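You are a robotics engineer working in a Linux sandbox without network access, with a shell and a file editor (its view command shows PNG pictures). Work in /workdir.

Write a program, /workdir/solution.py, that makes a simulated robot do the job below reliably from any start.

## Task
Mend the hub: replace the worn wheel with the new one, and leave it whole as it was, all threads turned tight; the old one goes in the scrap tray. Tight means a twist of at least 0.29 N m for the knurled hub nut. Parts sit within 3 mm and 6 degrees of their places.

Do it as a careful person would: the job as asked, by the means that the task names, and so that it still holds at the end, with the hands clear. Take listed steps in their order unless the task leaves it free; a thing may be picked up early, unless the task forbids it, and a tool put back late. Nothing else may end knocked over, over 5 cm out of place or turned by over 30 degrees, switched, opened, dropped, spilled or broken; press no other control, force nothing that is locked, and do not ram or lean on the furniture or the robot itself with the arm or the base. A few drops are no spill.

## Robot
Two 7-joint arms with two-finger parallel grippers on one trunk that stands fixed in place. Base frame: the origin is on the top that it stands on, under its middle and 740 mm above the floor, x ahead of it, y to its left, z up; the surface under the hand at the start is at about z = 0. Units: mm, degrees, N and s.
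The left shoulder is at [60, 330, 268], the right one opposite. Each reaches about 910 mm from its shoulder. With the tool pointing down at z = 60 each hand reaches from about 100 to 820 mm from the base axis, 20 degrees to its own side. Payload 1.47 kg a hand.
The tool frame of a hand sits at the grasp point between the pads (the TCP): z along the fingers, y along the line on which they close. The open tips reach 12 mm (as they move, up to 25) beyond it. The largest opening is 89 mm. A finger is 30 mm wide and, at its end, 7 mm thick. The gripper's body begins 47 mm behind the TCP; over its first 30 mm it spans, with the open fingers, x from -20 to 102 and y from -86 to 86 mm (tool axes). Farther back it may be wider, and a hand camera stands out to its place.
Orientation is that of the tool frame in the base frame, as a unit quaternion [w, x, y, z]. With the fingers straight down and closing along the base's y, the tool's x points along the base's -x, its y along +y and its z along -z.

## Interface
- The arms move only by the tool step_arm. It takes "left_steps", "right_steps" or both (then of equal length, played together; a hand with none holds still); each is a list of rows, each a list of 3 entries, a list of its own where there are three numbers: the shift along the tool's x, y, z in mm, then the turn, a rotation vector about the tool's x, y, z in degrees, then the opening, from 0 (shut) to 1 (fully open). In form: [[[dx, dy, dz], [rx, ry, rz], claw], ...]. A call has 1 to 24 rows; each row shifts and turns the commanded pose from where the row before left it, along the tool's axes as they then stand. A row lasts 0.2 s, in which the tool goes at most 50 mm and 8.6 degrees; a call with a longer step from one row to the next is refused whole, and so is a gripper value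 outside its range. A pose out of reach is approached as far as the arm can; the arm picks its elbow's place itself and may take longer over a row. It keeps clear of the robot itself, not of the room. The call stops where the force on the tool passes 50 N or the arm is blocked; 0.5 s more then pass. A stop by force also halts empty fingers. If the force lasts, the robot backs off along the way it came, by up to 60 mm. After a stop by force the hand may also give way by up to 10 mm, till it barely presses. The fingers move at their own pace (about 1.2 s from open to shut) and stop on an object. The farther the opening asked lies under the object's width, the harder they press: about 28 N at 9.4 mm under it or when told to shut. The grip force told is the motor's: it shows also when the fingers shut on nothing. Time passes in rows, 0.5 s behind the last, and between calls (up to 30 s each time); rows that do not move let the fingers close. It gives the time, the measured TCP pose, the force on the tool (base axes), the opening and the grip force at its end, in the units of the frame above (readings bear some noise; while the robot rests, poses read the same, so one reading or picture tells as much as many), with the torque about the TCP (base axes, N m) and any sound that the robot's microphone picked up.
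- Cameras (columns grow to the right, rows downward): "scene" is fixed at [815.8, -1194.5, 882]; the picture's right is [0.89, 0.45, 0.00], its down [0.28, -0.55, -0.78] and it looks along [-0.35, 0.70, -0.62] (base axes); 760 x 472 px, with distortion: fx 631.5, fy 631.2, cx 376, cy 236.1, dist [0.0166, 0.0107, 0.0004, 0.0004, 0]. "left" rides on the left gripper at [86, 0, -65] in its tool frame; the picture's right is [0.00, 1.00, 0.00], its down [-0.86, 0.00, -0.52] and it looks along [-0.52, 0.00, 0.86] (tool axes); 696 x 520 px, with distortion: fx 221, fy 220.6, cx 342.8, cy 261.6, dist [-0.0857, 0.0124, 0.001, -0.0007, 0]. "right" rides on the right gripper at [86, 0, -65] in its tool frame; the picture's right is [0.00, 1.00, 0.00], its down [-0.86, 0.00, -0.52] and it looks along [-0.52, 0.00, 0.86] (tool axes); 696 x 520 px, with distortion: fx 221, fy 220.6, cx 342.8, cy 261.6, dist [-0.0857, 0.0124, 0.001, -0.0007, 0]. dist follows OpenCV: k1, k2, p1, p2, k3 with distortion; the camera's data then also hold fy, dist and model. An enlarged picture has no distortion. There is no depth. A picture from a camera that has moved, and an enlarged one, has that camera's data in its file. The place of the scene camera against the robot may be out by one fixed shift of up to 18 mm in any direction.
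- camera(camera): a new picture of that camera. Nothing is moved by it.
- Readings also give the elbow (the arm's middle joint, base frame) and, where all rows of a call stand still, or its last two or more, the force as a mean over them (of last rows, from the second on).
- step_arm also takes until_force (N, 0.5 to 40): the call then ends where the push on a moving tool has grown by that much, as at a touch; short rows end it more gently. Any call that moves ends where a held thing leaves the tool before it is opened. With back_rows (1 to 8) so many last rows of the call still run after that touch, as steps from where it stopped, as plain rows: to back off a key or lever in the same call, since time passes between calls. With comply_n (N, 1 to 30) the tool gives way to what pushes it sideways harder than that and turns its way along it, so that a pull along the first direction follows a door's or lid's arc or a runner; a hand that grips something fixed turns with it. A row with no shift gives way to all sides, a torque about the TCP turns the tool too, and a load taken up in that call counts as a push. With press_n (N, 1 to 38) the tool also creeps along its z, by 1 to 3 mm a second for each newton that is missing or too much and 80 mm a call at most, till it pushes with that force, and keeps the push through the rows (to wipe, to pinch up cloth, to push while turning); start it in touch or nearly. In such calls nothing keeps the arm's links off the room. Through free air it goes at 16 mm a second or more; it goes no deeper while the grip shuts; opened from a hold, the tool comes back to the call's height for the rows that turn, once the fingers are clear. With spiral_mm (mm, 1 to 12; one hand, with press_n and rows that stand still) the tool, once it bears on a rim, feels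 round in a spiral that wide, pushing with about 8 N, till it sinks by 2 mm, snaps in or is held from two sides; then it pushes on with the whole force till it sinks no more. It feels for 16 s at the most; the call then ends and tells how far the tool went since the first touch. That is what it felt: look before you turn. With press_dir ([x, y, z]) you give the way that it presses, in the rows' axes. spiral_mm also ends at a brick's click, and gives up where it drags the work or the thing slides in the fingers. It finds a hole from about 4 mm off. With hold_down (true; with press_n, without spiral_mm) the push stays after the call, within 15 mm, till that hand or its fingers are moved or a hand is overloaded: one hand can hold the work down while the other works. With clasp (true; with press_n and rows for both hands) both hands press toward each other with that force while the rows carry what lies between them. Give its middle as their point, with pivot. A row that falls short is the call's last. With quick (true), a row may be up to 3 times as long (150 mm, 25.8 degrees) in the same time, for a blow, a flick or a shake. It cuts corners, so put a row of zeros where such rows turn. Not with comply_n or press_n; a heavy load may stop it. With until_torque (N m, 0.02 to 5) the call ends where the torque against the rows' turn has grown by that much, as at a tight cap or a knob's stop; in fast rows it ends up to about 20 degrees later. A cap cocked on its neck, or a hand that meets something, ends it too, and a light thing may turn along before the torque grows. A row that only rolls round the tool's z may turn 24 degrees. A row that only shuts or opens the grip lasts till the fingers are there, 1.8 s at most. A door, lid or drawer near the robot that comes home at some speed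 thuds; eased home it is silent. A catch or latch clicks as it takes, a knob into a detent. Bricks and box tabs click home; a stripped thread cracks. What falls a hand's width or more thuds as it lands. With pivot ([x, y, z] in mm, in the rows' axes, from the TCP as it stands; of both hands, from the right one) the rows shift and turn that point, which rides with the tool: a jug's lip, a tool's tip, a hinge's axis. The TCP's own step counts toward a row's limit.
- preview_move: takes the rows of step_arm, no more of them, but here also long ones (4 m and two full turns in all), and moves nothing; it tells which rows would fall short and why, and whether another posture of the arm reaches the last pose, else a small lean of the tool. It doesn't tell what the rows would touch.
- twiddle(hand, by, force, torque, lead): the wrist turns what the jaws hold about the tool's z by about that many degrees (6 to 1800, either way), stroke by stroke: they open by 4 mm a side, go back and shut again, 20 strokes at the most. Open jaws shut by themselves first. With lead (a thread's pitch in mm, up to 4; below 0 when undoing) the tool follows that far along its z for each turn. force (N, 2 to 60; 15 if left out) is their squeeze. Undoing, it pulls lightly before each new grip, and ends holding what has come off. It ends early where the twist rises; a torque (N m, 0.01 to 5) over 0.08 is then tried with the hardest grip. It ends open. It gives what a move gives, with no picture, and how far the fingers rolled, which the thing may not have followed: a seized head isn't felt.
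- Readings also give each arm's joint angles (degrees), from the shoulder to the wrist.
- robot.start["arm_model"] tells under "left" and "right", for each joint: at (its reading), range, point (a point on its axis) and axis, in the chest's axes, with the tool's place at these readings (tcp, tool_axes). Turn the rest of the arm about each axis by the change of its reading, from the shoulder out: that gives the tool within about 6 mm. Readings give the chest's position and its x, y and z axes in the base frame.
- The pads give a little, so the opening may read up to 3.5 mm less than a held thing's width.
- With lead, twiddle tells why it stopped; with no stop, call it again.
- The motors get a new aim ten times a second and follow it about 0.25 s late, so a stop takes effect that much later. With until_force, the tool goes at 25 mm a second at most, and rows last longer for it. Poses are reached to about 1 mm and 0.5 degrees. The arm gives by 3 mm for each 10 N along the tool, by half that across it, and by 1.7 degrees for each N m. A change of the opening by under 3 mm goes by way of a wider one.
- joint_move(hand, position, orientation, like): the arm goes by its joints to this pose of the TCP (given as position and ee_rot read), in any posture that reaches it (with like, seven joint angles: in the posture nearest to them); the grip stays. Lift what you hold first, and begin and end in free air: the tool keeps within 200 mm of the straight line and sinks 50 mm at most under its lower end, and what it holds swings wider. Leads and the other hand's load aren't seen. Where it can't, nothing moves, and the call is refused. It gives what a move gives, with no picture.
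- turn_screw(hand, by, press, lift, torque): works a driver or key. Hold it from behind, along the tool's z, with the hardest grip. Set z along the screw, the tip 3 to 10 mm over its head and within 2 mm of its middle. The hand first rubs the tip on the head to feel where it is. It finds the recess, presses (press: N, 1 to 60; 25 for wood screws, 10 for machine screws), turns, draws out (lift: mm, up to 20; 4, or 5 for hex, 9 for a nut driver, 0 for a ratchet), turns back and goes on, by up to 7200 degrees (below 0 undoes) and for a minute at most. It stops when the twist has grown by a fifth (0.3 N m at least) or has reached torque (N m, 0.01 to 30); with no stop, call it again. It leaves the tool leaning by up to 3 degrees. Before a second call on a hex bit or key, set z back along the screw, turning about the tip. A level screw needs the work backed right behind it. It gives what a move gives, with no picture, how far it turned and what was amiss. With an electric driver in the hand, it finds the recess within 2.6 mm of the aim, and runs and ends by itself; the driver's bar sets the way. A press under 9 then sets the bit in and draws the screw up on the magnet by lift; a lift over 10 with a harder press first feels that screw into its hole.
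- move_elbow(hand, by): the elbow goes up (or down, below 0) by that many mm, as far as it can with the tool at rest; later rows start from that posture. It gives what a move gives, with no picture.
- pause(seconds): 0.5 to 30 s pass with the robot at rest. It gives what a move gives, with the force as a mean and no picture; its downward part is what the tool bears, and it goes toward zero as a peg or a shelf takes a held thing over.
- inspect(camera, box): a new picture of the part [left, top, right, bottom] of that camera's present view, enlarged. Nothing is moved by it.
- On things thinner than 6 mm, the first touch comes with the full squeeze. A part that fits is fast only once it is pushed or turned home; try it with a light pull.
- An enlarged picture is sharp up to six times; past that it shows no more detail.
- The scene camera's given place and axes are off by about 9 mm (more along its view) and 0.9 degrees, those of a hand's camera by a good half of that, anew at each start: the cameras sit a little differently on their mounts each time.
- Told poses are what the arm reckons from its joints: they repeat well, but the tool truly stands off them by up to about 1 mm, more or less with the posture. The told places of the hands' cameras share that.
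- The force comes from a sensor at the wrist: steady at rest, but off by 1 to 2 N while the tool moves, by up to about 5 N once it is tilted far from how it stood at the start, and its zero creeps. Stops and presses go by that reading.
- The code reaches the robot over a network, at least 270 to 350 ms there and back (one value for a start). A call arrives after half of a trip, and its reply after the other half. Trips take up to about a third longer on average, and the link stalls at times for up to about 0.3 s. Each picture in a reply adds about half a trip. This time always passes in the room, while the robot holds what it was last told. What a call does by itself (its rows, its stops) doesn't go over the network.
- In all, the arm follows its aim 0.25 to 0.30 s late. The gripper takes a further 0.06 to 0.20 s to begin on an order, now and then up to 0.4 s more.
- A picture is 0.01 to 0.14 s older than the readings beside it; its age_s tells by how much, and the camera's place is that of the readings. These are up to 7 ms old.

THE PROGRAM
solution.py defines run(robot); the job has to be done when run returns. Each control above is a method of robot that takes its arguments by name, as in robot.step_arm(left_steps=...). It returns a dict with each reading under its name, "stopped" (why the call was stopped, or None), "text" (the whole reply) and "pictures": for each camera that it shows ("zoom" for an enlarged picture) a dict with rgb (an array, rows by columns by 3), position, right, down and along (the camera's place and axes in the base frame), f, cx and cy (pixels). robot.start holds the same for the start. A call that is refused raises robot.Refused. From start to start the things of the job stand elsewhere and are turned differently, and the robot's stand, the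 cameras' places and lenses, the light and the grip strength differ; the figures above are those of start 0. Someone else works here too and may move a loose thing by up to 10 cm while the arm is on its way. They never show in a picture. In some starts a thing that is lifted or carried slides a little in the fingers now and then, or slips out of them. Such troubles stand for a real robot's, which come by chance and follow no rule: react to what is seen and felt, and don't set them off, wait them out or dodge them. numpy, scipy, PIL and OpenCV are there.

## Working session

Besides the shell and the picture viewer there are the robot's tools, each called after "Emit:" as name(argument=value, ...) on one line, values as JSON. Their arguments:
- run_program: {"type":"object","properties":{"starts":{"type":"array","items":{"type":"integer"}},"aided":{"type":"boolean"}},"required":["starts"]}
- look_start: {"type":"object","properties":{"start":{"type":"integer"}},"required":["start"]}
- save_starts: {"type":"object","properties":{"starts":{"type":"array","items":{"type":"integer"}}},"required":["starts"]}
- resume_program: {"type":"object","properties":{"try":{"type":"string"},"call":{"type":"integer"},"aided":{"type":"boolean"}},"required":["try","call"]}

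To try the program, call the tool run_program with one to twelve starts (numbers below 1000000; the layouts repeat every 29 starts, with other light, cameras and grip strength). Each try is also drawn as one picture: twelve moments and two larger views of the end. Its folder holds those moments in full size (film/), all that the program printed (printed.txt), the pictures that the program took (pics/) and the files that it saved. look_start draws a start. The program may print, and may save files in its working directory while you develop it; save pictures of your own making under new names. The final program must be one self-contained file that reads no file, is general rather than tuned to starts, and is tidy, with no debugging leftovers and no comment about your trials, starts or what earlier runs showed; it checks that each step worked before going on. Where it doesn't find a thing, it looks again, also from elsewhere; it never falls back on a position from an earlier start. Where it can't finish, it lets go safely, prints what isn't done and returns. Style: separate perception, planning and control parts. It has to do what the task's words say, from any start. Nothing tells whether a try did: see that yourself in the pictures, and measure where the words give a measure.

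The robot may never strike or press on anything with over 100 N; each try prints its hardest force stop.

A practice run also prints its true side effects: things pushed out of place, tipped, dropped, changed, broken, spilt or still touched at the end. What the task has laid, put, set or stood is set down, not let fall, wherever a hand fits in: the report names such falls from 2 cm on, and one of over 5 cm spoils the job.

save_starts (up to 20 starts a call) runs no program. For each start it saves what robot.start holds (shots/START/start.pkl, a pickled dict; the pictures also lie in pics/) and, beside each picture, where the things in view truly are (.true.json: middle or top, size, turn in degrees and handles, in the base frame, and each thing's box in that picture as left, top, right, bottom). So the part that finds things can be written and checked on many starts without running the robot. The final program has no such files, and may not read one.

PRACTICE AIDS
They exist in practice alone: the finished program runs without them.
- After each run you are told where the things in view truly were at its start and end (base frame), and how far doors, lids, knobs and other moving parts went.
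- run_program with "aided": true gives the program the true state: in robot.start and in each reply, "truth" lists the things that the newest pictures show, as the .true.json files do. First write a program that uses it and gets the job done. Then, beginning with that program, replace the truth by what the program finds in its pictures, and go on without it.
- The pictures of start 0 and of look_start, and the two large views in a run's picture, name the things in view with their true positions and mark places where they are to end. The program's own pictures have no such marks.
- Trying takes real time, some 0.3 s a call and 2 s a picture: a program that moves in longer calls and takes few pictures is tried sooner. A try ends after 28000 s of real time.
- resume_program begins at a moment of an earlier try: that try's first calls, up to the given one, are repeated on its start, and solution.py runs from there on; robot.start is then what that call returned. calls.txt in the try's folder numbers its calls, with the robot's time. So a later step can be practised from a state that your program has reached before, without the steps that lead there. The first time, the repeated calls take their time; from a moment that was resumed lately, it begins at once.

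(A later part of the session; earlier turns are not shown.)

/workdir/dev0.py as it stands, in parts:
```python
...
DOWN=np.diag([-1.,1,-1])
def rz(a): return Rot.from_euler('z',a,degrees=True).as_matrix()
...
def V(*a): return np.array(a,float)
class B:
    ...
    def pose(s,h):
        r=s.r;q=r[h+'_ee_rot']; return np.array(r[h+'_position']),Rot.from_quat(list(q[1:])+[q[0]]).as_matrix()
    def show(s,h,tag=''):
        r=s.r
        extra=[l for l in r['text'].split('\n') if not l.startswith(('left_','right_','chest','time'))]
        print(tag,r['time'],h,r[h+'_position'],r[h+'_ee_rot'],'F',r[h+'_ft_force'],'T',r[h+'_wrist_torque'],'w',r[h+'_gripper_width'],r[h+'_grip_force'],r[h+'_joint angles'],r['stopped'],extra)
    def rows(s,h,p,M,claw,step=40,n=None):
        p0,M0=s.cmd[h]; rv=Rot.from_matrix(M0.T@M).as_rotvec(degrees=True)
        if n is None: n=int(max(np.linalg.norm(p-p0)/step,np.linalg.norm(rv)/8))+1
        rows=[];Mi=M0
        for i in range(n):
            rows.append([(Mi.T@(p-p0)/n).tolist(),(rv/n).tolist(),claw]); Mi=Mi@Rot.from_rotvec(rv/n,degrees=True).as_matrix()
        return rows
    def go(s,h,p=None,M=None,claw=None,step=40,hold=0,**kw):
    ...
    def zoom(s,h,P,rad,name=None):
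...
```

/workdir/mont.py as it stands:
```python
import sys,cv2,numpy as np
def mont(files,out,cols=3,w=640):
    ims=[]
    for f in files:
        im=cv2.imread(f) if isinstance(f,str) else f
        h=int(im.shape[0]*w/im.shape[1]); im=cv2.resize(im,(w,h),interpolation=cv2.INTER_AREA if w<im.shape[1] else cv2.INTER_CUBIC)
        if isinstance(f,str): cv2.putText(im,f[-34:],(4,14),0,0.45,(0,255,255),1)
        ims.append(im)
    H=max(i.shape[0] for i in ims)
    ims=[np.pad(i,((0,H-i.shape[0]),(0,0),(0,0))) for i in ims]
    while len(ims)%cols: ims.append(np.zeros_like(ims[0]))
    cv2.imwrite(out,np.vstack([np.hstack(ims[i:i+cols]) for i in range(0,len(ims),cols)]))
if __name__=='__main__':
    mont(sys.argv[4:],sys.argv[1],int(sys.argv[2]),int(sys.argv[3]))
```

```bash
cd /workdir; grep -v "^\[{" runs/004_start0/printed.txt | grep -v ^left_; cat runs/004_start0/calls.txt; python3 - <<'E'
import glob,cv2
from mont import mont
fs=sorted(glob.glob('runs/004_start0/pics/*zoom.png'))
mont([cv2.imread(f)[::-1,::-1].copy() for f in fs[:4]]+fs[4:],'my/m.png',3,640)
E
```

```text
go [250. 150. 375.] 2.0 left [250.0, 150.8, 374.6] [0.001, 0.001, 1.0, -0.002] F [0.2, 0.0, 0.3] T [0.02, 0.02, 0.01] w 88.8 0.1 [43.6, -41.1, -0.2, 127.6, -0.1, 93.3, -136.6] None ["left joints allow a turn about the tool's z of: [130.0, -310.0]"]
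go [ 450. -205.  250.] 4.8 right [448.9, -204.6, 249.5] [0.157, -0.409, 0.896, 0.073] F [-0.1, 0.1, 0.9] T [-0.05, 0.02, -0.01] w 88.8 0.0 [-30.4, -30.7, 37.9, 140.2, 39.5, 56.0, 116.4] None ["right joints allow a turn about the tool's z of: [70.0, -360.0]"]
go [ 308. -202.  180.] 8.8 right [307.4, -202.6, 180.0] [0.0, -0.381, 0.925, 0.001] F [0.1, 0.1, 0.5] T [-0.02, 0.02, 0.0] w 66.8 0.1 [-21.5, -50.3, 43.8, 154.9, 34.5, 70.0, 131.9] None ["right joints allow a turn about the tool's z of: [60.0, -360.0]"]
go [ 308. -202.  126.] 10.9 right [307.7, -202.6, 126.1] [-0.002, -0.382, 0.924, 0.002] F [0.2, -0.4, -0.1] T [0.06, 0.03, 0.0] w 66.8 0.0 [-21.9, -44.4, 50.7, 160.1, 39.5, 58.9, 131.2] None ["right joints allow a turn about the tool's z of: [60.0, -360.0]"]
twiddle 38.3 right [308.2, -201.6, 128.1] [0.003, 0.923, 0.385, -0.002] F [-0.3, 0.1, 0.5] T [-0.02, -0.04, -0.01] w 71.2 0.1 [15.9, -30.6, 12.4, 162.1, 8.0, 48.5, -24.0] None ['fingers rolled: -360.0', 'strokes: 3']
time: 38.3
right_position: [308.2, -201.6, 128.1]
right_ee_rot: [0.003, 0.923, 0.385, -0.002]
right_ft_force: [-0.3, 0.1, 0.5]
right_mean force: [-0.2, -0.09, 0.32]
right_wrist_torque: [-0.02, -0.04, -0.01]
right_gripper_width: 71.2
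right_grip_force: 0.1
right_joint angles: [15.9, -30.6, 12.4, 162.1, 8.0, 48.5, -24.0]
right_elbow: [-44.1, -347.9, 545.9]
chest position: [0.2, -0.1, 267.9]
chest axes: [[1.0, 0.0, 0.0], [0.0, 1.0, 0.0], [0.0, 0.0, 1.0]]
fingers rolled: -360.0
strokes: 3
twiddle 111.8 right [307.9, -201.3, 131.9] [0.001, -0.468, 0.884, -0.003] F [-0.2, 0.1, 0.1] T [-0.01, -0.03, -0.01] w 71.2 0.0 [78.2, -46.7, -51.4, 159.5, -40.9, 61.2, -175.7] None ['fingers rolled: -910.0', 'strokes: 6']
1 2.0 s step_arm
2 4.8 s step_arm
3 5.1 s camera
4 5.6 s inspect
5 6.0 s inspect
6 6.5 s inspect
7 7.0 s inspect
8 8.8 s step_arm
9 10.9 s step_arm
10 38.3 s twiddle
11 38.7 s camera
12 39.1 s inspect
13 39.6 s camera
14 111.8 s twiddle
15 112.1 s inspect
16 112.6 s camera
```

View /workdir/my/m.png

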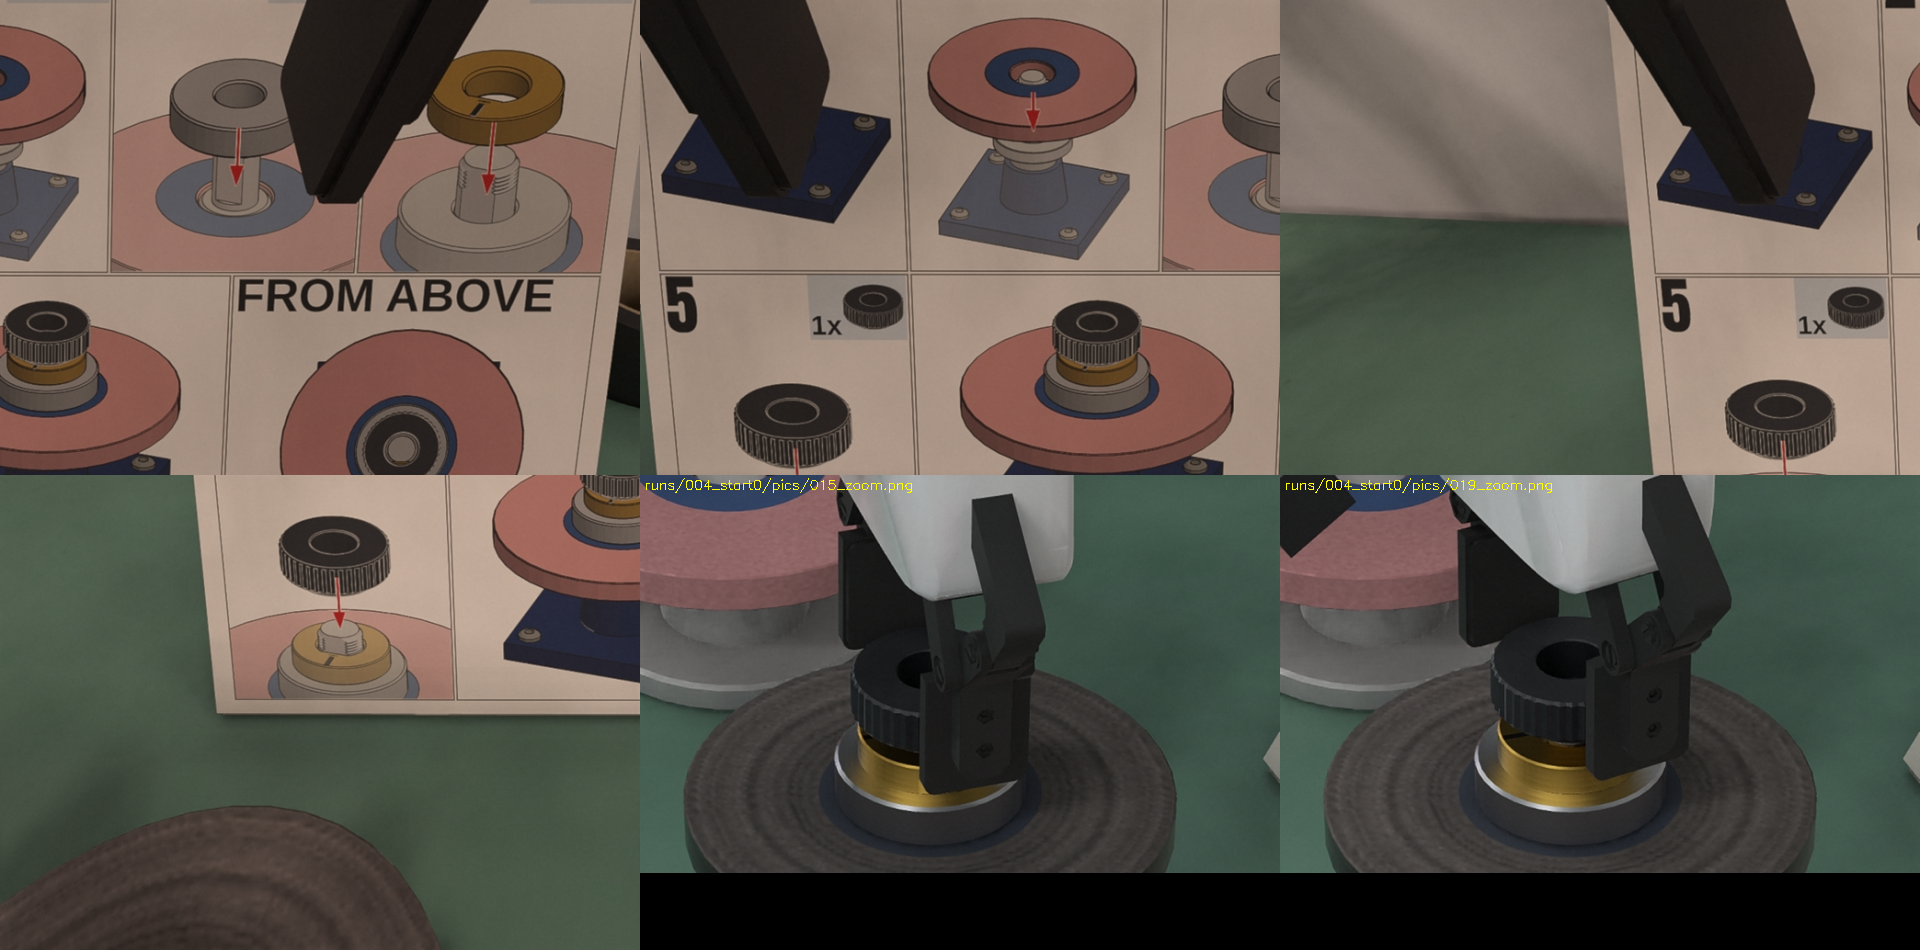

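```bash
cd /workdir; cat >> dev0.py <<'E'
    def truth(s,*names):
        t=s.robot.camera(camera='scene')['truth']
        print('  TRUTH',[(x['name'],x['centre'],x['yaw'],x['tilt']) for x in t if any(n in x['name'] for n in names)])
    def raw(s,h,rows,tag='raw',**kw):
        s.r=s.robot.step_arm(**{h+'_steps':rows},**kw); s.claw[h]=rows[-1][2]
        if s.r['stopped'] or 'press_n' in kw or 'comply_n' in kw: s.cmd[h]=s.pose(h)
        else:
            p,M=s.cmd[h]
            for d,rv,c in rows:
                p=p+M@V(*d); M=M@Rot.from_rotvec(rv,degrees=True).as_matrix()
            s.cmd[h]=(p,M)
        s.show(h,tag)
    def grip(s,h,c): s.raw(h,[[[0,0,0],[0,0,0],c]],'grip')
    def both(s,pl,Ml,pr,Mr,step=20,hold=0,**kw):
        n=max(len(s.rows('left',pl,Ml,1,step)),len(s.rows('right',pr,Mr,1,step)))
        a=s.rows('left',pl,Ml,s.claw['left'],n=n)+[[[0,0,0],[0,0,0],s.claw['left']]]*hold; c=s.rows('right',pr,Mr,s.claw['right'],n=n)+[[[0,0,0],[0,0,0],s.claw['right']]]*hold
        for i in range(0,len(a),24):
            s.r=s.robot.step_arm(left_steps=a[i:i+24],right_steps=c[i:i+24],**kw)
            if s.r['stopped']: break
        s.cmd={'left':(pl,Ml),'right':(pr,Mr)}
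        if s.r['stopped'] or 'press_n' in kw: s.cmd={h:s.pose(h) for h in s.cmd}
        s.show('left','both %s'%pl.round(1)); s.show('right','     %s'%pr.round(1))
E
cat dev0.py - > solution.py <<'E'
def run(robot):
    b=B(robot); H=V(308,-202,0); Z=V(0,0,1); O=[0,0,0]
    b.go('left',[250,150,375.],DOWN)
    b.go('right',H+Z*200,rz(0)@DOWN,claw=0.72)
    b.raw('right',[[O,[0,0,20],.72]]*10)
    b.go('right',H+Z*129,step=15,hold=2)
    b.grip('right',0)
    b.raw('right',[[O,O,0]]*3)
    for i in range(8): b.raw('right',[[O,[0,0,-1 if i<5 else -4],0]])
    b.raw('right',[[[0,0,-1.5*20/360],[0,0,-20],0]]*11)
    b.truth('nut')
    for k in range(10):
        b.grip('right',.68)
        b.raw('right',[[O,[0,0,24],.68]]*10)
        b.grip('right',0)
        b.raw('right',[[[0,0,-.1],[0,0,-24],0]]*10+[[O,O,0]]*2,'turn')
        b.raw('right',[[[0,0,-2],O,0]]+[[O,O,0]]*2,'pull')
        if b.r['right_ft_force'][2]>-3.5: break
        b.raw('right',[[[0,0,2],O,0]])
    b.truth('nut')
    b.go('right',H+Z*165,step=5,until_force=8)
    b.zoom('right',H+Z*140,50); b.zoom('scene',H+Z*120,50)
E
```

```text
(no output)
```

Emit:
run_program(starts=[0], aided=true)

```text
start 0: the program ran to its end; ended at 51 s after 32 calls; force stops 0; side effects: wh nut is still touched; picture: runs/005_start0/film.png
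truly, at the start (base frame, mm): new wheel middle [151.0, -47.0, 63.0], turned -10.0 degrees; outer flange middle [308.0, -202.0, 86.0], turned -45.0 degrees; keyed collar middle [308.0, -202.0, 98.0], turned -45.0 degrees; knurled hub nut middle [308.0, -202.0, 113.0], turned -45.0 degrees; worn wheel middle [308.0, -202.0, 73.0], turned -45.0 degrees; scrap top [513.0, -462.0, 4.0], turned -24.0 degrees; scrap tray middle [513.0, -462.0, 13.0], turned -24.0 degrees; wheel rest middle [151.0, -47.0, 33.0], turned -10.0 degrees; leaflet middle [573.0, -105.0, 133.0], turned -41.0 degrees
truly, at the end (base frame, mm): new wheel middle [151.0, -47.0, 63.0], turned -10.0 degrees; outer flange middle [308.0, -202.0, 86.0], turned -45.0 degrees; keyed collar middle [308.0, -202.0, 98.0], turned -45.0 degrees; knurled hub nut middle [308.0, -202.0, 115.0], turned -47.0 degrees; worn wheel middle [308.0, -202.0, 73.0], turned -45.0 degrees; scrap top [513.0, -462.0, 4.0], turned -24.0 degrees; wheel rest middle [151.0, -47.0, 33.0], turned -10.0 degrees; leaflet middle [573.0, -105.0, 133.0], turned -41.0 degrees; scrap tray middle [513.0, -462.0, 13.0], turned -24.0 degrees
[-0.3, 0.6, 0.7] T [0.02, 0.02, 0.04] w 47.5 27.3 [-24.5, -47.5, 52.8, 159.3, 41.6, 61.7, -42.9] None ["right joints allow a turn about the tool's z of: [240.0, -220.0]"]
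pull 36.0 right [308.1, -202.0, 130.8] [0.002, 0.948, 0.318, -0.001] F [0.3, 1.3, -4.2] T [-0.21, -0.32, 0.01] w 47.5 27.6 [-24.5, -47.5, 52.8, 159.3, 41.6, 61.8, -42.8] None ["right joints allow a turn about the tool's z of: [240.0, -220.0]"]
raw 37.1 right [308.1, -202.0, 130.8] [0.003, 0.948, 0.318, -0.002] F [-1.6, 0.2, 0.0] T [-0.26, -0.31, -0.05] w 47.5 26.7 [-24.5, -47.5, 52.8, 159.3, 41.5, 61.8, -42.8] None ["right joints allow a turn about the tool's z of: [240.0, -220.0]"]
grip 38.4 right [308.1, -201.9, 130.8] [0.002, 0.948, 0.318, -0.002] F [-0.4, 0.3, 0.3] T [-0.05, -0.05, 0.0] w 60.0 0.0 [-24.6, -47.4, 52.8, 159.2, 41.5, 61.8, -42.8] None ["right joints allow a turn about the tool's z of: [240.0, -220.0]"]
raw 41.2 right [307.9, -202.4, 130.9] [0.002, 0.199, 0.98, 0.0] F [-0.4, 0.1, 0.3] T [-0.01, -0.05, 0.0] w 60.0 0.1 [-50.3, -88.4, 65.8, 155.3, 67.2, 98.2, 175.4] None ["right joints allow a turn about the tool's z of: [0.0, -360.0]"]
grip 43.5 right [308.2, -201.9, 131.2] [0.0, 0.198, 0.98, 0.001] F [0.5, 0.2, 0.3] T [0.08, 0.02, 0.0] w 47.5 27.3 [-50.6, -88.0, 65.7, 155.1, 67.1, 98.2, 175.1] None ["right joints allow a turn about the tool's z of: [0.0, -360.0]"]
turn 46.8 right [308.0, -201.8, 132.0] [0.0, 0.948, 0.317, 0.001] F [0.2, 1.5, -0.2] T [0.06, 0.05, 0.02] w 47.5 27.1 [-24.5, -48.0, 52.6, 159.4, 42.0, 62.1, -43.2] None ["right joints allow a turn about the tool's z of: [240.0, -220.0]"]
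pull 48.2 right [307.9, -201.8, 132.1] [-0.001, 0.948, 0.317, 0.002] F [0.5, 1.2, -2.2] T [-0.19, -0.25, 0.03] w 47.5 27.3 [-24.5, -48.1, 52.6, 159.4, 42.0, 62.1, -43.2] None ["right joints allow a turn about the tool's z of: [240.0, -220.0]"]
  TRUTH [('knurled hub nut', [308.0, -202.0, 115.0], -47.0, 0)]
go [ 308. -202.  165.] 49.9 right [307.9, -201.8, 132.3] [0.0, 0.949, 0.316, 0.002] F [-1.0, 0.3, -0.1] T [-0.03, -0.03, -0.03] w 47.5 27.2 [-24.3, -48.0, 52.4, 159.5, 41.8, 62.0, -43.0] stopped in row 2 (right hand): the force on the tool changed by as much as was asked; the commanded pose now lies on the row's line, as far along as the tool got ["right joints allow a turn about the tool's z of: [240.0, -220.0]", "stopped in row 2 (right hand): the force on the tool changed by as much as was asked; the commanded pose now lies on the row's line, as far along as the tool got"]
```

```bash
cd /workdir; sed -e "s/right joints allow a turn about the tool's z of//" runs/005_start0/printed.txt | cut -c1-260
```

```text
go [250. 150. 375.] 2.1 left [249.7, 150.1, 374.7] [0.0, 0.001, 1.0, -0.001] F [0.0, 0.1, 0.1] T [-0.01, -0.03, 0.01] w 88.8 0.1 [43.6, -40.9, -0.1, 127.5, 0.0, 93.3, -136.5] None ["left joints allow a turn about the tool's z of: [130.0, -310.0]"]
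go [ 308. -202.  200.] 5.2 right [307.7, -202.1, 199.7] [0.001, 0.0, 1.0, -0.001] F [-0.1, 0.2, 0.3] T [-0.03, 0.0, 0.0] w 64.0 0.0 [-34.0, -61.4, 49.2, 151.1, 42.1, 81.7, 167.7] None [": [20.0, -360.0]"]
raw 6.4 right [308.1, -201.9, 199.5] [0.0, 0.174, 0.985, -0.001] F [-0.1, -0.2, 0.6] T [0.02, -0.03, 0.0] w 64.0 0.1 [-49.7, -78.9, 54.0, 148.8, 53.2, 97.7, 175.5] None ["right hand out of reach, approached as far as the arm can: row 2 (row 2: the arm would me
go [ 308. -202.  129.] 8.7 right [307.7, -202.5, 128.8] [0.0, 0.174, 0.985, -0.001] F [-0.1, 0.3, 0.3] T [-0.04, -0.01, 0.0] w 64.0 0.0 [-46.9, -80.9, 66.0, 156.0, 64.4, 91.1, 175.0] None [": [0.0, -360.0]"]
grip 10.9 right [307.8, -202.0, 129.1] [0.001, 0.174, 0.985, 0.0] F [3.1, 1.1, 0.1] T [0.0, -0.01, -0.03] w 47.5 26.7 [-46.9, -80.9, 65.9, 155.9, 64.4, 91.1, 175.0] None [": [0.0, -360.0]"]
raw 12.4 right [307.8, -202.0, 129.1] [0.001, 0.174, 0.985, 0.0] F [3.2, 1.2, 0.6] T [-0.02, 0.03, -0.04] w 47.5 27.2 [-46.9, -80.9, 65.9, 155.9, 64.4, 91.0, 175.0] None [": [0.0, -360.0]"]
raw 13.5 right [307.8, -201.9, 129.1] [0.001, 0.167, 0.986, 0.0] F [0.7, 0.6, 0.6] T [0.04, 0.09, -0.2] w 47.5 26.9 [-46.8, -80.8, 65.9, 155.9, 64.4, 90.9, 174.3] None [": [0.0, -360.0]"]
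raw 14.6 right [307.8, -201.9, 129.1] [0.001, 0.16, 0.987, 0.0] F [0.4, 0.4, 0.7] T [-0.08, 0.07, -0.17] w 47.5 27.3 [-46.7, -80.6, 65.9, 156.0, 64.3, 90.8, 173.5] None [": [0.0, -360.0]"]
raw 15.7 right [307.8, -201.9, 129.1] [0.001, 0.15, 0.989, 0.0] F [-0.5, 0.5, 0.0] T [-0.04, -0.19, -0.03] w 47.5 27.0 [-46.6, -80.4, 65.9, 156.0, 64.2, 90.6, 172.5] None [": [0.0, -360.0]"]
raw 16.7 right [307.9, -201.9, 129.1] [0.001, 0.141, 0.99, 0.0] F [-0.2, 0.6, 0.1] T [-0.16, -0.08, -0.13] w 47.5 26.8 [-46.5, -80.2, 65.9, 156.0, 64.1, 90.4, 171.5] None [": [0.0, -360.0]"]
raw 17.9 right [307.9, -201.9, 129.1] [0.001, 0.132, 0.991, 0.0] F [-0.3, 0.0, 0.8] T [0.02, 0.04, -0.11] w 47.5 27.6 [-46.4, -80.0, 65.9, 156.0, 64.0, 90.2, 170.6] None [": [0.0, -360.0]"]
raw 18.9 right [307.9, -201.9, 129.2] [0.001, 0.098, 0.995, 0.0] F [-0.8, 0.1, 0.3] T [0.09, -0.04, -0.06] w 47.5 26.9 [-46.0, -79.2, 65.8, 156.1, 63.6, 89.5, 166.9] None [": [10.0, -360.0]"]
raw 20.0 right [307.9, -201.9, 129.2] [0.001, 0.059, 0.998, 0.0] F [0.3, 1.1, 0.2] T [-0.18, -0.05, 0.04] w 47.5 26.9 [-45.6, -78.4, 65.7, 156.1, 63.3, 88.7, 162.8] None [": [10.0, -360.0]"]
raw 21.1 right [307.9, -201.9, 129.2] [0.001, 0.027, 1.0, 0.0] F [-0.2, 0.9, 0.1] T [-0.17, -0.1, 0.04] w 47.5 27.7 [-45.6, -78.3, 65.7, 156.1, 63.2, 88.7, 159.2] None [": [20.0, -360.0]"]
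raw 24.2 right [308.0, -201.9, 129.7] [0.001, 0.948, 0.317, 0.002] F [-1.4, -0.5, 1.6] T [0.07, -0.05, 0.04] w 47.5 27.2 [-16.3, -41.7, 45.5, 160.6, 34.6, 56.4, -36.8] None [": [240.0, -210.0]"]
  TRUTH [('knurled hub nut', [308.0, -202.0, 113.0], -168.0, 0)]
grip 26.2 right [308.1, -201.9, 129.7] [0.002, 0.949, 0.316, -0.002] F [-0.1, -0.2, -0.1] T [0.03, -0.01, 0.0] w 60.8 0.0 [-16.8, -41.3, 45.8, 160.2, 34.3, 56.7, -36.5] None [": [240.0, -210.0]"]
raw 29.1 right [307.7, -202.4, 129.5] [0.002, 0.2, 0.98, -0.001] F [-0.2, 0.2, 0.3] T [-0.03, -0.01, 0.0] w 60.8 0.0 [-50.0, -87.9, 66.1, 155.5, 67.1, 97.5, 175.6] None [": [0.0, -360.0]"]
grip 31.2 right [308.3, -202.1, 130.0] [0.002, 0.198, 0.98, 0.001] F [3.2, 1.4, 0.2] T [-0.02, 0.03, -0.02] w 47.5 27.1 [-50.0, -87.7, 66.0, 155.4, 67.1, 97.4, 175.4] None [": [0.0, -360.0]"]
turn 34.5 right [308.1, -202.0, 130.8] [0.001, 0.948, 0.318, -0.001] F [-0.3, 0.6, 0.7] T [0.02, 0.02, 0.04] w 47.5 27.3 [-24.5, -47.5, 52.8, 159.3, 41.6, 61.7, -42.9] None [": [240.0, -220.0]"]
pull 36.0 right [308.1, -202.0, 130.8] [0.002, 0.948, 0.318, -0.001] F [0.3, 1.3, -4.2] T [-0.21, -0.32, 0.01] w 47.5 27.6 [-24.5, -47.5, 52.8, 159.3, 41.6, 61.8, -42.8] None [": [240.0, -220.0]"]
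raw 37.1 right [308.1, -202.0, 130.8] [0.003, 0.948, 0.318, -0.002] F [-1.6, 0.2, 0.0] T [-0.26, -0.31, -0.05] w 47.5 26.7 [-24.5, -47.5, 52.8, 159.3, 41.5, 61.8, -42.8] None [": [240.0, -220.0]"]
grip 38.4 right [308.1, -201.9, 130.8] [0.002, 0.948, 0.318, -0.002] F [-0.4, 0.3, 0.3] T [-0.05, -0.05, 0.0] w 60.0 0.0 [-24.6, -47.4, 52.8, 159.2, 41.5, 61.8, -42.8] None [": [240.0, -220.0]"]
raw 41.2 right [307.9, -202.4, 130.9] [0.002, 0.199, 0.98, 0.0] F [-0.4, 0.1, 0.3] T [-0.01, -0.05, 0.0] w 60.0 0.1 [-50.3, -88.4, 65.8, 155.3, 67.2, 98.2, 175.4] None [": [0.0, -360.0]"]
grip 43.5 right [308.2, -201.9, 131.2] [0.0, 0.198, 0.98, 0.001] F [0.5, 0.2, 0.3] T [0.08, 0.02, 0.0] w 47.5 27.3 [-50.6, -88.0, 65.7, 155.1, 67.1, 98.2, 175.1] None [": [0.0, -360.0]"]
turn 46.8 right [308.0, -201.8, 132.0] [0.0, 0.948, 0.317, 0.001] F [0.2, 1.5, -0.2] T [0.06, 0.05, 0.02] w 47.5 27.1 [-24.5, -48.0, 52.6, 159.4, 42.0, 62.1, -43.2] None [": [240.0, -220.0]"]
pull 48.2 right [307.9, -201.8, 132.1] [-0.001, 0.948, 0.317, 0.002] F [0.5, 1.2, -2.2] T [-0.19, -0.25, 0.03] w 47.5 27.3 [-24.5, -48.1, 52.6, 159.4, 42.0, 62.1, -43.2] None [": [240.0, -220.0]"]
  TRUTH [('knurled hub nut', [308.0, -202.0, 115.0], -47.0, 0)]
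go [ 308. -202.  165.] 49.9 right [307.9, -201.8, 132.3] [0.0, 0.949, 0.316, 0.002] F [-1.0, 0.3, -0.1] T [-0.03, -0.03, -0.03] w 47.5 27.2 [-24.3, -48.0, 52.4, 159.5, 41.8, 62.0, -43.0] stopped in row 2 (right hand): the force on the tool changed by as much a
```

```bash
cd /workdir; grep -m1 "out of reach" runs/005_start0/printed.txt; sed -i "s/if not l.startswith(('left_','right_','chest','time'))\]/if not l.startswith(('left_','right_','chest','time','stopped')) and 'joints allow' not in l]/" dev0.py
cat dev0.py - > solution.py <<'E'
def run(robot):
    b=B(robot); H=V(308,-202,0); Z=V(0,0,1); O=[0,0,0]; h='left'
    b.go(h,H+Z*370,rz(-45)@DOWN,claw=0.72)
    b.go(h,H+Z*180)
    b.go(h,H+Z*129,step=15,hold=2)
    for k in range(8):
        b.grip(h,0)
        b.raw(h,[[O,[0,0,-2],0]]*3+[[[0,0,-.1],[0,0,-24],0]]*13+[[O,O,0]]*2,'turn')
        b.raw(h,[[[0,0,-4],O,0]]+[[O,O,0]]*3,'pull')
        if b.r[h+'_ft_force'][2]>-3.5: break
        b.raw(h,[[[0,0,4],O,0],[O,O,0],[O,O,.68]]+[[O,[0,0,24],.68]]*13+[[O,[0,0,6],.68]])
    b.truth('nut')
    b.go(h,H+Z*165,step=5,until_force=8)
    b.zoom(h,H+Z*140,50); b.zoom('scene',H+Z*120,50)
    def park(P,z):
        b.go(h,P+Z*170,rz(90)@DOWN)
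        b.go(h,P+Z*(z+8))
        b.go(h,P+Z*(z-4),step=1,until_force=4)
        b.grip(h,.85)
        b.go(h,P+Z*70); b.zoom(h,P+Z*10,40)
        b.go(h,P+Z*170)
    park(V(270,120,0),26)
    b.go(h,H+Z*170,rz(45)@DOWN,claw=.7); b.zoom(h,H+Z*105,35)
    b.go(h,H+Z*118.5,step=15,hold=2); b.grip(h,0)
    b.go(h,H+Z*165,step=5,until_force=8); b.zoom(h,H+Z*140,50); b.zoom('scene',H+Z*110,50)
    park(V(270,30,0),25.5)
    b.go(h,H+Z*170,rz(45)@DOWN,claw=.85); b.zoom(h,H+Z*105,35)
    b.go(h,H+Z*102.5,step=15,hold=2); b.grip(h,0)
    b.go(h,H+Z*165,step=5,until_force=8); b.zoom(h,H+Z*140,50); b.zoom('scene',H+Z*100,50)
    park(V(180,-190,0),23.5)
    b.go(h,H+Z*170,rz(45)@DOWN,claw=1); b.zoom(h,H+Z*95,35)
    b.go(h,H+Z*170,rz(135)@DOWN,claw=1); b.zoom(h,H+Z*95,35)
    b.go(h,H+Z*150+rz(135)@V(86,0,0),rz(135)@DOWN,claw=1); b.zoom(h,H+Z*95,35)
    b.truth('nut','collar','flange')
E
```

```text
raw 6.4 right [308.1, -201.9, 199.5] [0.0, 0.174, 0.985, -0.001] F [-0.1, -0.2, 0.6] T [0.02, -0.03, 0.0] w 64.0 0.1 [-49.7, -78.9, 54.0, 148.8, 53.2, 97.7, 175.5] None ["right hand out of reach, approached as far as the arm can: row 2 (row 2: the arm would meet the robot's body; short by 0.0 mm and 20.0 degrees)", "right joints allow a turn about the tool's z of: [0.0, -360.0]"]
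```

Emit:
run_program(starts=[0], aided=true)

```text
start 0: the program crashed; ended at 104 s after 50 calls; force stops 0; side effects: none; picture: runs/006_start0/film.png
truly, at the start (base frame, mm): new wheel middle [151.0, -47.0, 63.0], turned -10.0 degrees; outer flange middle [308.0, -202.0, 86.0], turned -45.0 degrees; keyed collar middle [308.0, -202.0, 98.0], turned -45.0 degrees; knurled hub nut middle [308.0, -202.0, 113.0], turned -45.0 degrees; worn wheel middle [308.0, -202.0, 73.0], turned -45.0 degrees; scrap top [513.0, -462.0, 4.0], turned -24.0 degrees; scrap tray middle [513.0, -462.0, 13.0], turned -24.0 degrees; wheel rest middle [151.0, -47.0, 33.0], turned -10.0 degrees; leaflet middle [573.0, -105.0, 133.0], turned -41.0 degrees
truly, at the end (base frame, mm): new wheel middle [151.0, -47.0, 63.0], turned -10.0 degrees; outer flange middle [308.0, -202.0, 86.0], turned -41.0 degrees; keyed collar middle [308.0, -202.0, 98.0], turned -41.0 degrees; knurled hub nut middle [298.0, -80.0, 10.0], turned 153.0 degrees; worn wheel middle [308.0, -202.0, 73.0], turned -42.0 degrees; scrap top [513.0, -462.0, 4.0], turned -24.0 degrees; wheel rest middle [151.0, -47.0, 33.0], turned -10.0 degrees; leaflet middle [573.0, -105.0, 133.0], turned -41.0 degrees; scrap tray middle [513.0, -462.0, 13.0], turned -24.0 degrees
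53.9, 113.6, 28.2] [0.001, -0.091, 0.996, -0.025] F [-0.2, -0.3, 0.3] T [0.03, -0.04, 0.0] w 0.0 22.0 [125.2, 61.9, -86.1, 145.3, 79.1, 65.6, 173.1] None []
go [270.   30.   21.5] 97.6 left [354.2, 112.9, 24.5] [0.002, -0.091, 0.996, -0.024] F [-0.4, -0.2, 0.7] T [0.03, -0.04, 0.01] w 0.0 22.2 [124.9, 62.0, -85.3, 145.2, 79.8, 65.0, 172.9] stopped in row 7 (left hand): the force on the tool changed by as much as was asked; the commanded pose now lies on the row's line, as far along as the tool got []
grip 99.9 left [354.0, 112.9, 24.5] [0.002, -0.091, 0.996, -0.025] F [-0.1, 0.0, 0.3] T [0.01, -0.02, 0.0] w 76.0 0.1 [124.9, 61.9, -85.3, 145.3, 79.9, 65.0, 172.8] None []
go [270.  30.  70.] 101.0 left [336.4, 94.7, 34.6] [0.004, -0.091, 0.996, -0.024] F [-0.2, 0.0, -0.1] T [0.0, -0.02, 0.0] w 76.0 0.1 [130.9, 79.0, -90.5, 145.6, 86.2, 81.2, 175.8] None ["left hand out of reach, approached as far as the arm can: row 1 (row 1: the arm would meet the robot's body; short by 4.0 mm and 0.0 degrees)"]
go [270.  30. 170.] 102.6 left [336.4, 94.4, 35.5] [0.001, -0.09, 0.996, -0.025] F [-0.2, 0.3, 0.3] T [-0.05, -0.03, 0.01] w 76.0 0.0 [130.7, 78.8, -90.7, 145.5, 86.0, 81.5, 175.6] None ["left hand out of reach, approached as far as the arm can: row 1 (row 1: the arm would meet the robot's body; short by 32.0 mm and 0.0 degrees)"]
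go [ 308. -202.  170.] 103.7 left [336.5, 94.5, 35.4] [0.002, -0.09, 0.996, -0.025] F [-0.3, 0.2, 0.1] T [-0.03, -0.05, 0.01] w 76.0 0.1 [130.7, 78.8, -90.7, 145.5, 86.0, 81.5, 175.6] None ['left hand out of reach, approached as far as the arm can: row 1 (row 1: joint 7 at its end (1 is at the shoulder); short by 39.0 mm and 6.0 degrees)']
Traceback (most recent call last):
  File "solution.py", line 98, in run
    b.go(h,H+Z*170,rz(45)@DOWN,claw=.85); b.zoom(h,H+Z*105,35)
                                          ~~~~~~^^^^^^^^^^^^^^
  File "solution.py", line 48, in zoom
    z=s.robot.inspect(camera=h,box=[max(0,int(uv[0]-r)),max(0,int(uv[1]-r)),min(W,int(uv[0]+r)),min(H,int(uv[1]+r))])
Refused: -48890832 is not a number from 0 to 696
```

```bash
cd /workdir; cat runs/006_start0/printed.txt | cut -c1-215;  python3 mont.py my/m.png 4 480 runs/006_start0/pics/*zoom.png
```

```text
go [ 308. -202.  370.] 2.0 left [307.5, -202.1, 370.4] [-0.003, 0.381, 0.924, 0.0] F [0.2, -0.1, 0.2] T [0.0, 0.01, 0.0] w 64.0 0.1 [54.5, 27.4, 17.0, 57.5, -7.6, 96.2, -155.8] None []
go [ 308. -202.  180.] 3.9 left [308.2, -202.1, 180.4] [0.0, 0.383, 0.924, -0.001] F [0.0, -0.2, 0.3] T [0.04, 0.0, 0.01] w 64.0 0.1 [52.6, 25.4, 15.1, 91.9, -7.0, 63.5, -155.7] None []
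go [ 308. -202.  129.] 5.9 left [308.0, -202.0, 128.6] [0.0, 0.383, 0.924, -0.001] F [0.1, -0.1, 0.1] T [0.02, 0.01, 0.01] w 64.0 0.0 [52.4, 28.7, 15.0, 95.9, -8.4, 56.4, -154.8] None []
grip 8.2 left [307.9, -202.0, 128.9] [0.0, 0.383, 0.924, -0.001] F [0.0, 0.3, 0.3] T [-0.06, -0.04, 0.16] w 48.0 27.9 [52.4, 28.7, 15.0, 95.9, -8.4, 56.5, -154.8] None []
turn 12.6 left [307.3, -202.4, 130.0] [0.001, 0.686, 0.727, -0.002] F [-1.9, -1.4, -0.2] T [0.06, -0.2, 0.06] w 48.0 27.8 [97.3, 34.0, -39.8, 95.2, 24.8, 59.6, 142.8] None []
pull 14.3 left [307.3, -202.4, 130.1] [0.0, 0.687, 0.727, -0.003] F [-0.7, -5.3, -7.4] T [-0.16, -0.38, -0.03] w 48.0 27.5 [97.1, 34.0, -39.7, 95.2, 24.8, 59.7, 142.7] None []
raw 19.0 left [307.9, -202.4, 130.7] [0.0, 0.383, 0.924, 0.001] F [0.1, -0.1, 0.7] T [0.03, 0.01, 0.0] w 60.0 0.1 [51.5, 28.8, 16.3, 95.6, -9.4, 57.0, -154.1] None []
grip 21.0 left [308.0, -202.3, 130.7] [0.0, 0.383, 0.924, 0.001] F [-0.1, 0.0, 0.2] T [0.02, -0.09, 0.02] w 46.8 26.7 [51.5, 28.8, 16.2, 95.5, -9.3, 57.1, -154.1] None []
turn 25.5 left [307.5, -202.3, 131.9] [0.001, 0.688, 0.726, -0.003] F [-2.4, -0.8, 0.4] T [-0.06, 0.01, 0.04] w 46.5 26.5 [96.9, 33.7, -39.5, 95.2, 24.5, 59.7, 142.8] None []
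pull 27.2 left [307.5, -202.3, 131.9] [0.001, 0.688, 0.726, -0.003] F [-0.5, -4.7, -6.7] T [-0.12, -0.02, 0.05] w 46.5 27.1 [96.9, 33.7, -39.4, 95.2, 24.4, 59.8, 142.8] None []
raw 31.8 left [307.9, -202.1, 131.0] [0.002, 0.384, 0.923, 0.001] F [0.2, 0.2, 0.0] T [-0.04, 0.03, 0.01] w 60.0 0.0 [51.3, 28.6, 16.5, 95.9, -9.6, 56.8, -154.0] None []
grip 34.2 left [308.0, -202.3, 131.3] [0.002, 0.383, 0.924, 0.0] F [0.1, 0.0, 0.5] T [-0.01, 0.01, 0.0] w 47.5 27.2 [51.4, 28.6, 16.4, 95.8, -9.6, 56.7, -153.9] None []
turn 38.7 left [307.3, -202.5, 132.8] [0.002, 0.686, 0.727, 0.0] F [-2.1, -1.1, 0.1] T [0.03, 0.01, -0.02] w 47.5 27.2 [96.7, 33.6, -39.0, 95.0, 23.7, 59.8, 143.5] None []
pull 40.4 left [307.3, -202.5, 132.8] [0.002, 0.686, 0.727, 0.0] F [-0.1, -4.7, -7.0] T [-0.05, -0.01, -0.03] w 47.5 26.9 [96.6, 33.5, -39.0, 95.1, 23.7, 59.7, 143.5] None []
raw 44.8 left [308.6, -201.7, 133.1] [0.002, 0.384, 0.923, 0.0] F [0.1, -0.4, 0.2] T [0.06, 0.01, 0.0] w 60.0 0.1 [51.1, 28.5, 16.6, 95.8, -9.5, 57.0, -154.1] None []
grip 47.1 left [308.1, -202.2, 133.2] [0.001, 0.383, 0.924, -0.001] F [-0.2, -0.2, 0.4] T [0.02, -0.01, 0.0] w 47.5 28.0 [51.1, 28.5, 16.6, 95.8, -9.4, 57.0, -154.0] None []
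turn 51.6 left [307.5, -202.3, 134.7] [0.001, 0.687, 0.727, -0.002] F [-2.2, -1.5, 0.0] T [0.04, -0.02, 0.0] w 47.5 27.5 [96.3, 33.2, -38.6, 95.1, 23.5, 59.8, 143.5] None []
pull 53.3 left [307.5, -202.3, 134.7] [0.001, 0.687, 0.727, -0.002] F [-0.7, -4.1, -5.3] T [-0.03, -0.01, 0.01] w 47.5 28.0 [96.3, 33.2, -38.6, 95.1, 23.5, 59.8, 143.5] None []
raw 57.9 left [308.6, -201.8, 134.1] [-0.001, 0.381, 0.925, 0.001] F [-0.3, 0.0, 0.4] T [-0.01, -0.04, -0.01] w 60.0 0.0 [51.5, 28.6, 16.3, 95.3, -9.2, 57.6, -154.0] None []
grip 60.2 left [307.8, -202.4, 134.2] [-0.001, 0.383, 0.924, 0.0] F [-0.4, -0.1, 0.6] T [0.0, -0.03, -0.01] w 46.8 26.9 [51.5, 28.6, 16.3, 95.3, -9.2, 57.5, -154.1] None []
turn 64.7 left [307.9, -202.1, 135.4] [-0.003, 0.687, 0.727, -0.002] F [-2.3, -1.7, -1.6] T [0.0, -0.01, 0.0] w 46.8 27.7 [96.0, 33.4, -38.5, 94.5, 23.6, 60.6, 143.4] None []
pull 66.3 left [307.7, -202.3, 138.7] [-0.002, 0.688, 0.726, -0.001] F [-0.2, -0.2, -1.6] T [0.03, -0.02, 0.01] w 46.8 27.1 [96.0, 33.2, -38.6, 94.2, 23.3, 61.0, 143.5] None []
  TRUTH [('knurled hub nut', [308.0, -201.0, 122.0], 104.0, 0)]
go [ 308. -202.  165.] 68.9 left [308.5, -201.9, 165.4] [-0.002, 0.688, 0.726, -0.001] F [-0.1, -0.3, -1.3] T [0.04, -0.02, 0.0] w 46.8 27.5 [96.2, 31.3, -39.3, 92.4, 21.7, 64.3, 144.5] None []
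go [270. 120. 170.] 73.0 left [294.0, -89.0, 167.4] [-0.001, 0.217, 0.976, 0.0] F [0.0, -0.2, -1.2] T [0.02, 0.01, 0.01] w 46.8 27.6 [134.9, 58.4, -95.7, 115.5, 59.0, 81.5, 175.1] None ["left hand out of reach, appr
go [270. 120.  34.] 74.7 left [297.3, -88.4, 46.9] [0.008, 0.224, 0.974, -0.031] F [-9.8, 15.0, 32.4] T [-1.87, 0.13, -0.6] w 46.8 27.4 [130.4, 57.7, -78.0, 123.2, 70.9, 62.9, 168.4] None []
go [270. 120.  22.] 76.1 left [297.1, -86.8, 45.5] [0.008, 0.223, 0.974, -0.035] F [-1.6, 2.7, 1.2] T [-0.13, -0.01, -0.11] w 46.8 27.1 [130.5, 57.1, -77.7, 123.8, 71.3, 62.2, 168.0] stopped in row 3 (left hand): th
grip 78.2 left [297.7, -79.6, 43.7] [0.008, 0.225, 0.974, -0.036] F [-1.9, 13.0, -0.4] T [-0.34, -0.02, -0.26] w 73.2 0.0 [130.7, 56.8, -77.8, 125.1, 71.7, 61.7, 166.8] None []
go [270. 120.  70.] 80.4 left [270.0, 119.0, 70.7] [0.008, 0.223, 0.974, -0.035] F [-0.1, -0.5, 0.3] T [0.07, -0.01, 0.0] w 75.2 0.1 [155.2, 53.1, -104.7, 159.5, 67.4, 60.8, 149.9] None []
go [270. 120. 170.] 82.3 left [269.4, 118.4, 170.9] [0.01, 0.223, 0.974, -0.033] F [0.0, -0.2, 0.5] T [0.04, 0.0, 0.0] w 75.2 0.0 [154.3, 67.6, -122.4, 152.3, 55.6, 83.8, 151.4] None []
go [ 308. -202.  170.] 83.8 left [277.9, 46.1, 169.9] [0.004, 0.087, 0.996, -0.025] F [0.0, 0.1, 0.5] T [-0.02, 0.01, 0.0] w 62.5 0.1 [147.3, 69.4, -113.2, 140.9, 62.3, 87.4, 172.7] None ["left hand out of reach, ap
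go [ 308.  -202.   118.5] 86.4 left [278.4, 44.3, 118.8] [0.005, 0.087, 0.996, -0.025] F [-0.1, -0.3, 0.4] T [0.05, -0.01, 0.0] w 62.5 0.1 [148.9, 64.4, -104.7, 144.8, 66.4, 76.7, 173.2] None []
grip 88.5 left [278.5, 44.3, 118.8] [0.005, 0.087, 0.996, -0.025] F [0.1, -0.2, 0.6] T [0.04, 0.0, 0.0] w 0.0 22.4 [148.9, 64.4, -104.7, 144.8, 66.4, 76.7, 173.2] None []
go [ 308. -202.  165.] 91.3 left [278.4, 45.7, 166.0] [0.006, 0.087, 0.996, -0.025] F [-0.2, 0.2, 0.2] T [-0.03, -0.02, 0.0] w 0.0 23.2 [148.4, 67.6, -112.6, 141.5, 61.8, 85.1, 173.3] None []
go [270.  30. 170.] 93.8 left [353.2, 119.9, 164.5] [0.001, -0.088, 0.996, -0.028] F [-0.1, -0.3, 0.3] T [0.04, -0.03, 0.01] w 0.0 22.9 [128.9, 70.1, -112.2, 140.5, 63.8, 88.4, 175.0] None ["left hand out of reach, 
go [270.   30.   33.5] 95.4 left [353.9, 113.6, 28.2] [0.001, -0.091, 0.996, -0.025] F [-0.2, -0.3, 0.3] T [0.03, -0.04, 0.0] w 0.0 22.0 [125.2, 61.9, -86.1, 145.3, 79.1, 65.6, 173.1] None []
go [270.   30.   21.5] 97.6 left [354.2, 112.9, 24.5] [0.002, -0.091, 0.996, -0.024] F [-0.4, -0.2, 0.7] T [0.03, -0.04, 0.01] w 0.0 22.2 [124.9, 62.0, -85.3, 145.2, 79.8, 65.0, 172.9] stopped in row 7 (left hand): 
grip 99.9 left [354.0, 112.9, 24.5] [0.002, -0.091, 0.996, -0.025] F [-0.1, 0.0, 0.3] T [0.01, -0.02, 0.0] w 76.0 0.1 [124.9, 61.9, -85.3, 145.3, 79.9, 65.0, 172.8] None []
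go [270.  30.  70.] 101.0 left [336.4, 94.7, 34.6] [0.004, -0.091, 0.996, -0.024] F [-0.2, 0.0, -0.1] T [0.0, -0.02, 0.0] w 76.0 0.1 [130.9, 79.0, -90.5, 145.6, 86.2, 81.2, 175.8] None ["left hand out of reach, appr
go [270.  30. 170.] 102.6 left [336.4, 94.4, 35.5] [0.001, -0.09, 0.996, -0.025] F [-0.2, 0.3, 0.3] T [-0.05, -0.03, 0.01] w 76.0 0.0 [130.7, 78.8, -90.7, 145.5, 86.0, 81.5, 175.6] None ["left hand out of reach, app
go [ 308. -202.  170.] 103.7 left [336.5, 94.5, 35.4] [0.002, -0.09, 0.996, -0.025] F [-0.3, 0.2, 0.1] T [-0.03, -0.05, 0.01] w 76.0 0.1 [130.7, 78.8, -90.7, 145.5, 86.0, 81.5, 175.6] None ['left hand out of reach, 
Traceback (most recent call last):
  File "solution.py", line 98, in run
    b.go(h,H+Z*170,rz(45)@DOWN,claw=.85); b.zoom(h,H+Z*105,35)
                                          ~~~~~~^^^^^^^^^^^^^^
  File "solution.py", line 48, in zoom
    z=s.robot.inspect(camera=h,box=[max(0,int(uv[0]-r)),max(0,int(uv[1]-r)),min(W,int(uv[0]+r)),min(H,int(uv[1]+r))])
Refused: -48890832 is not a number from 0 to 696
```

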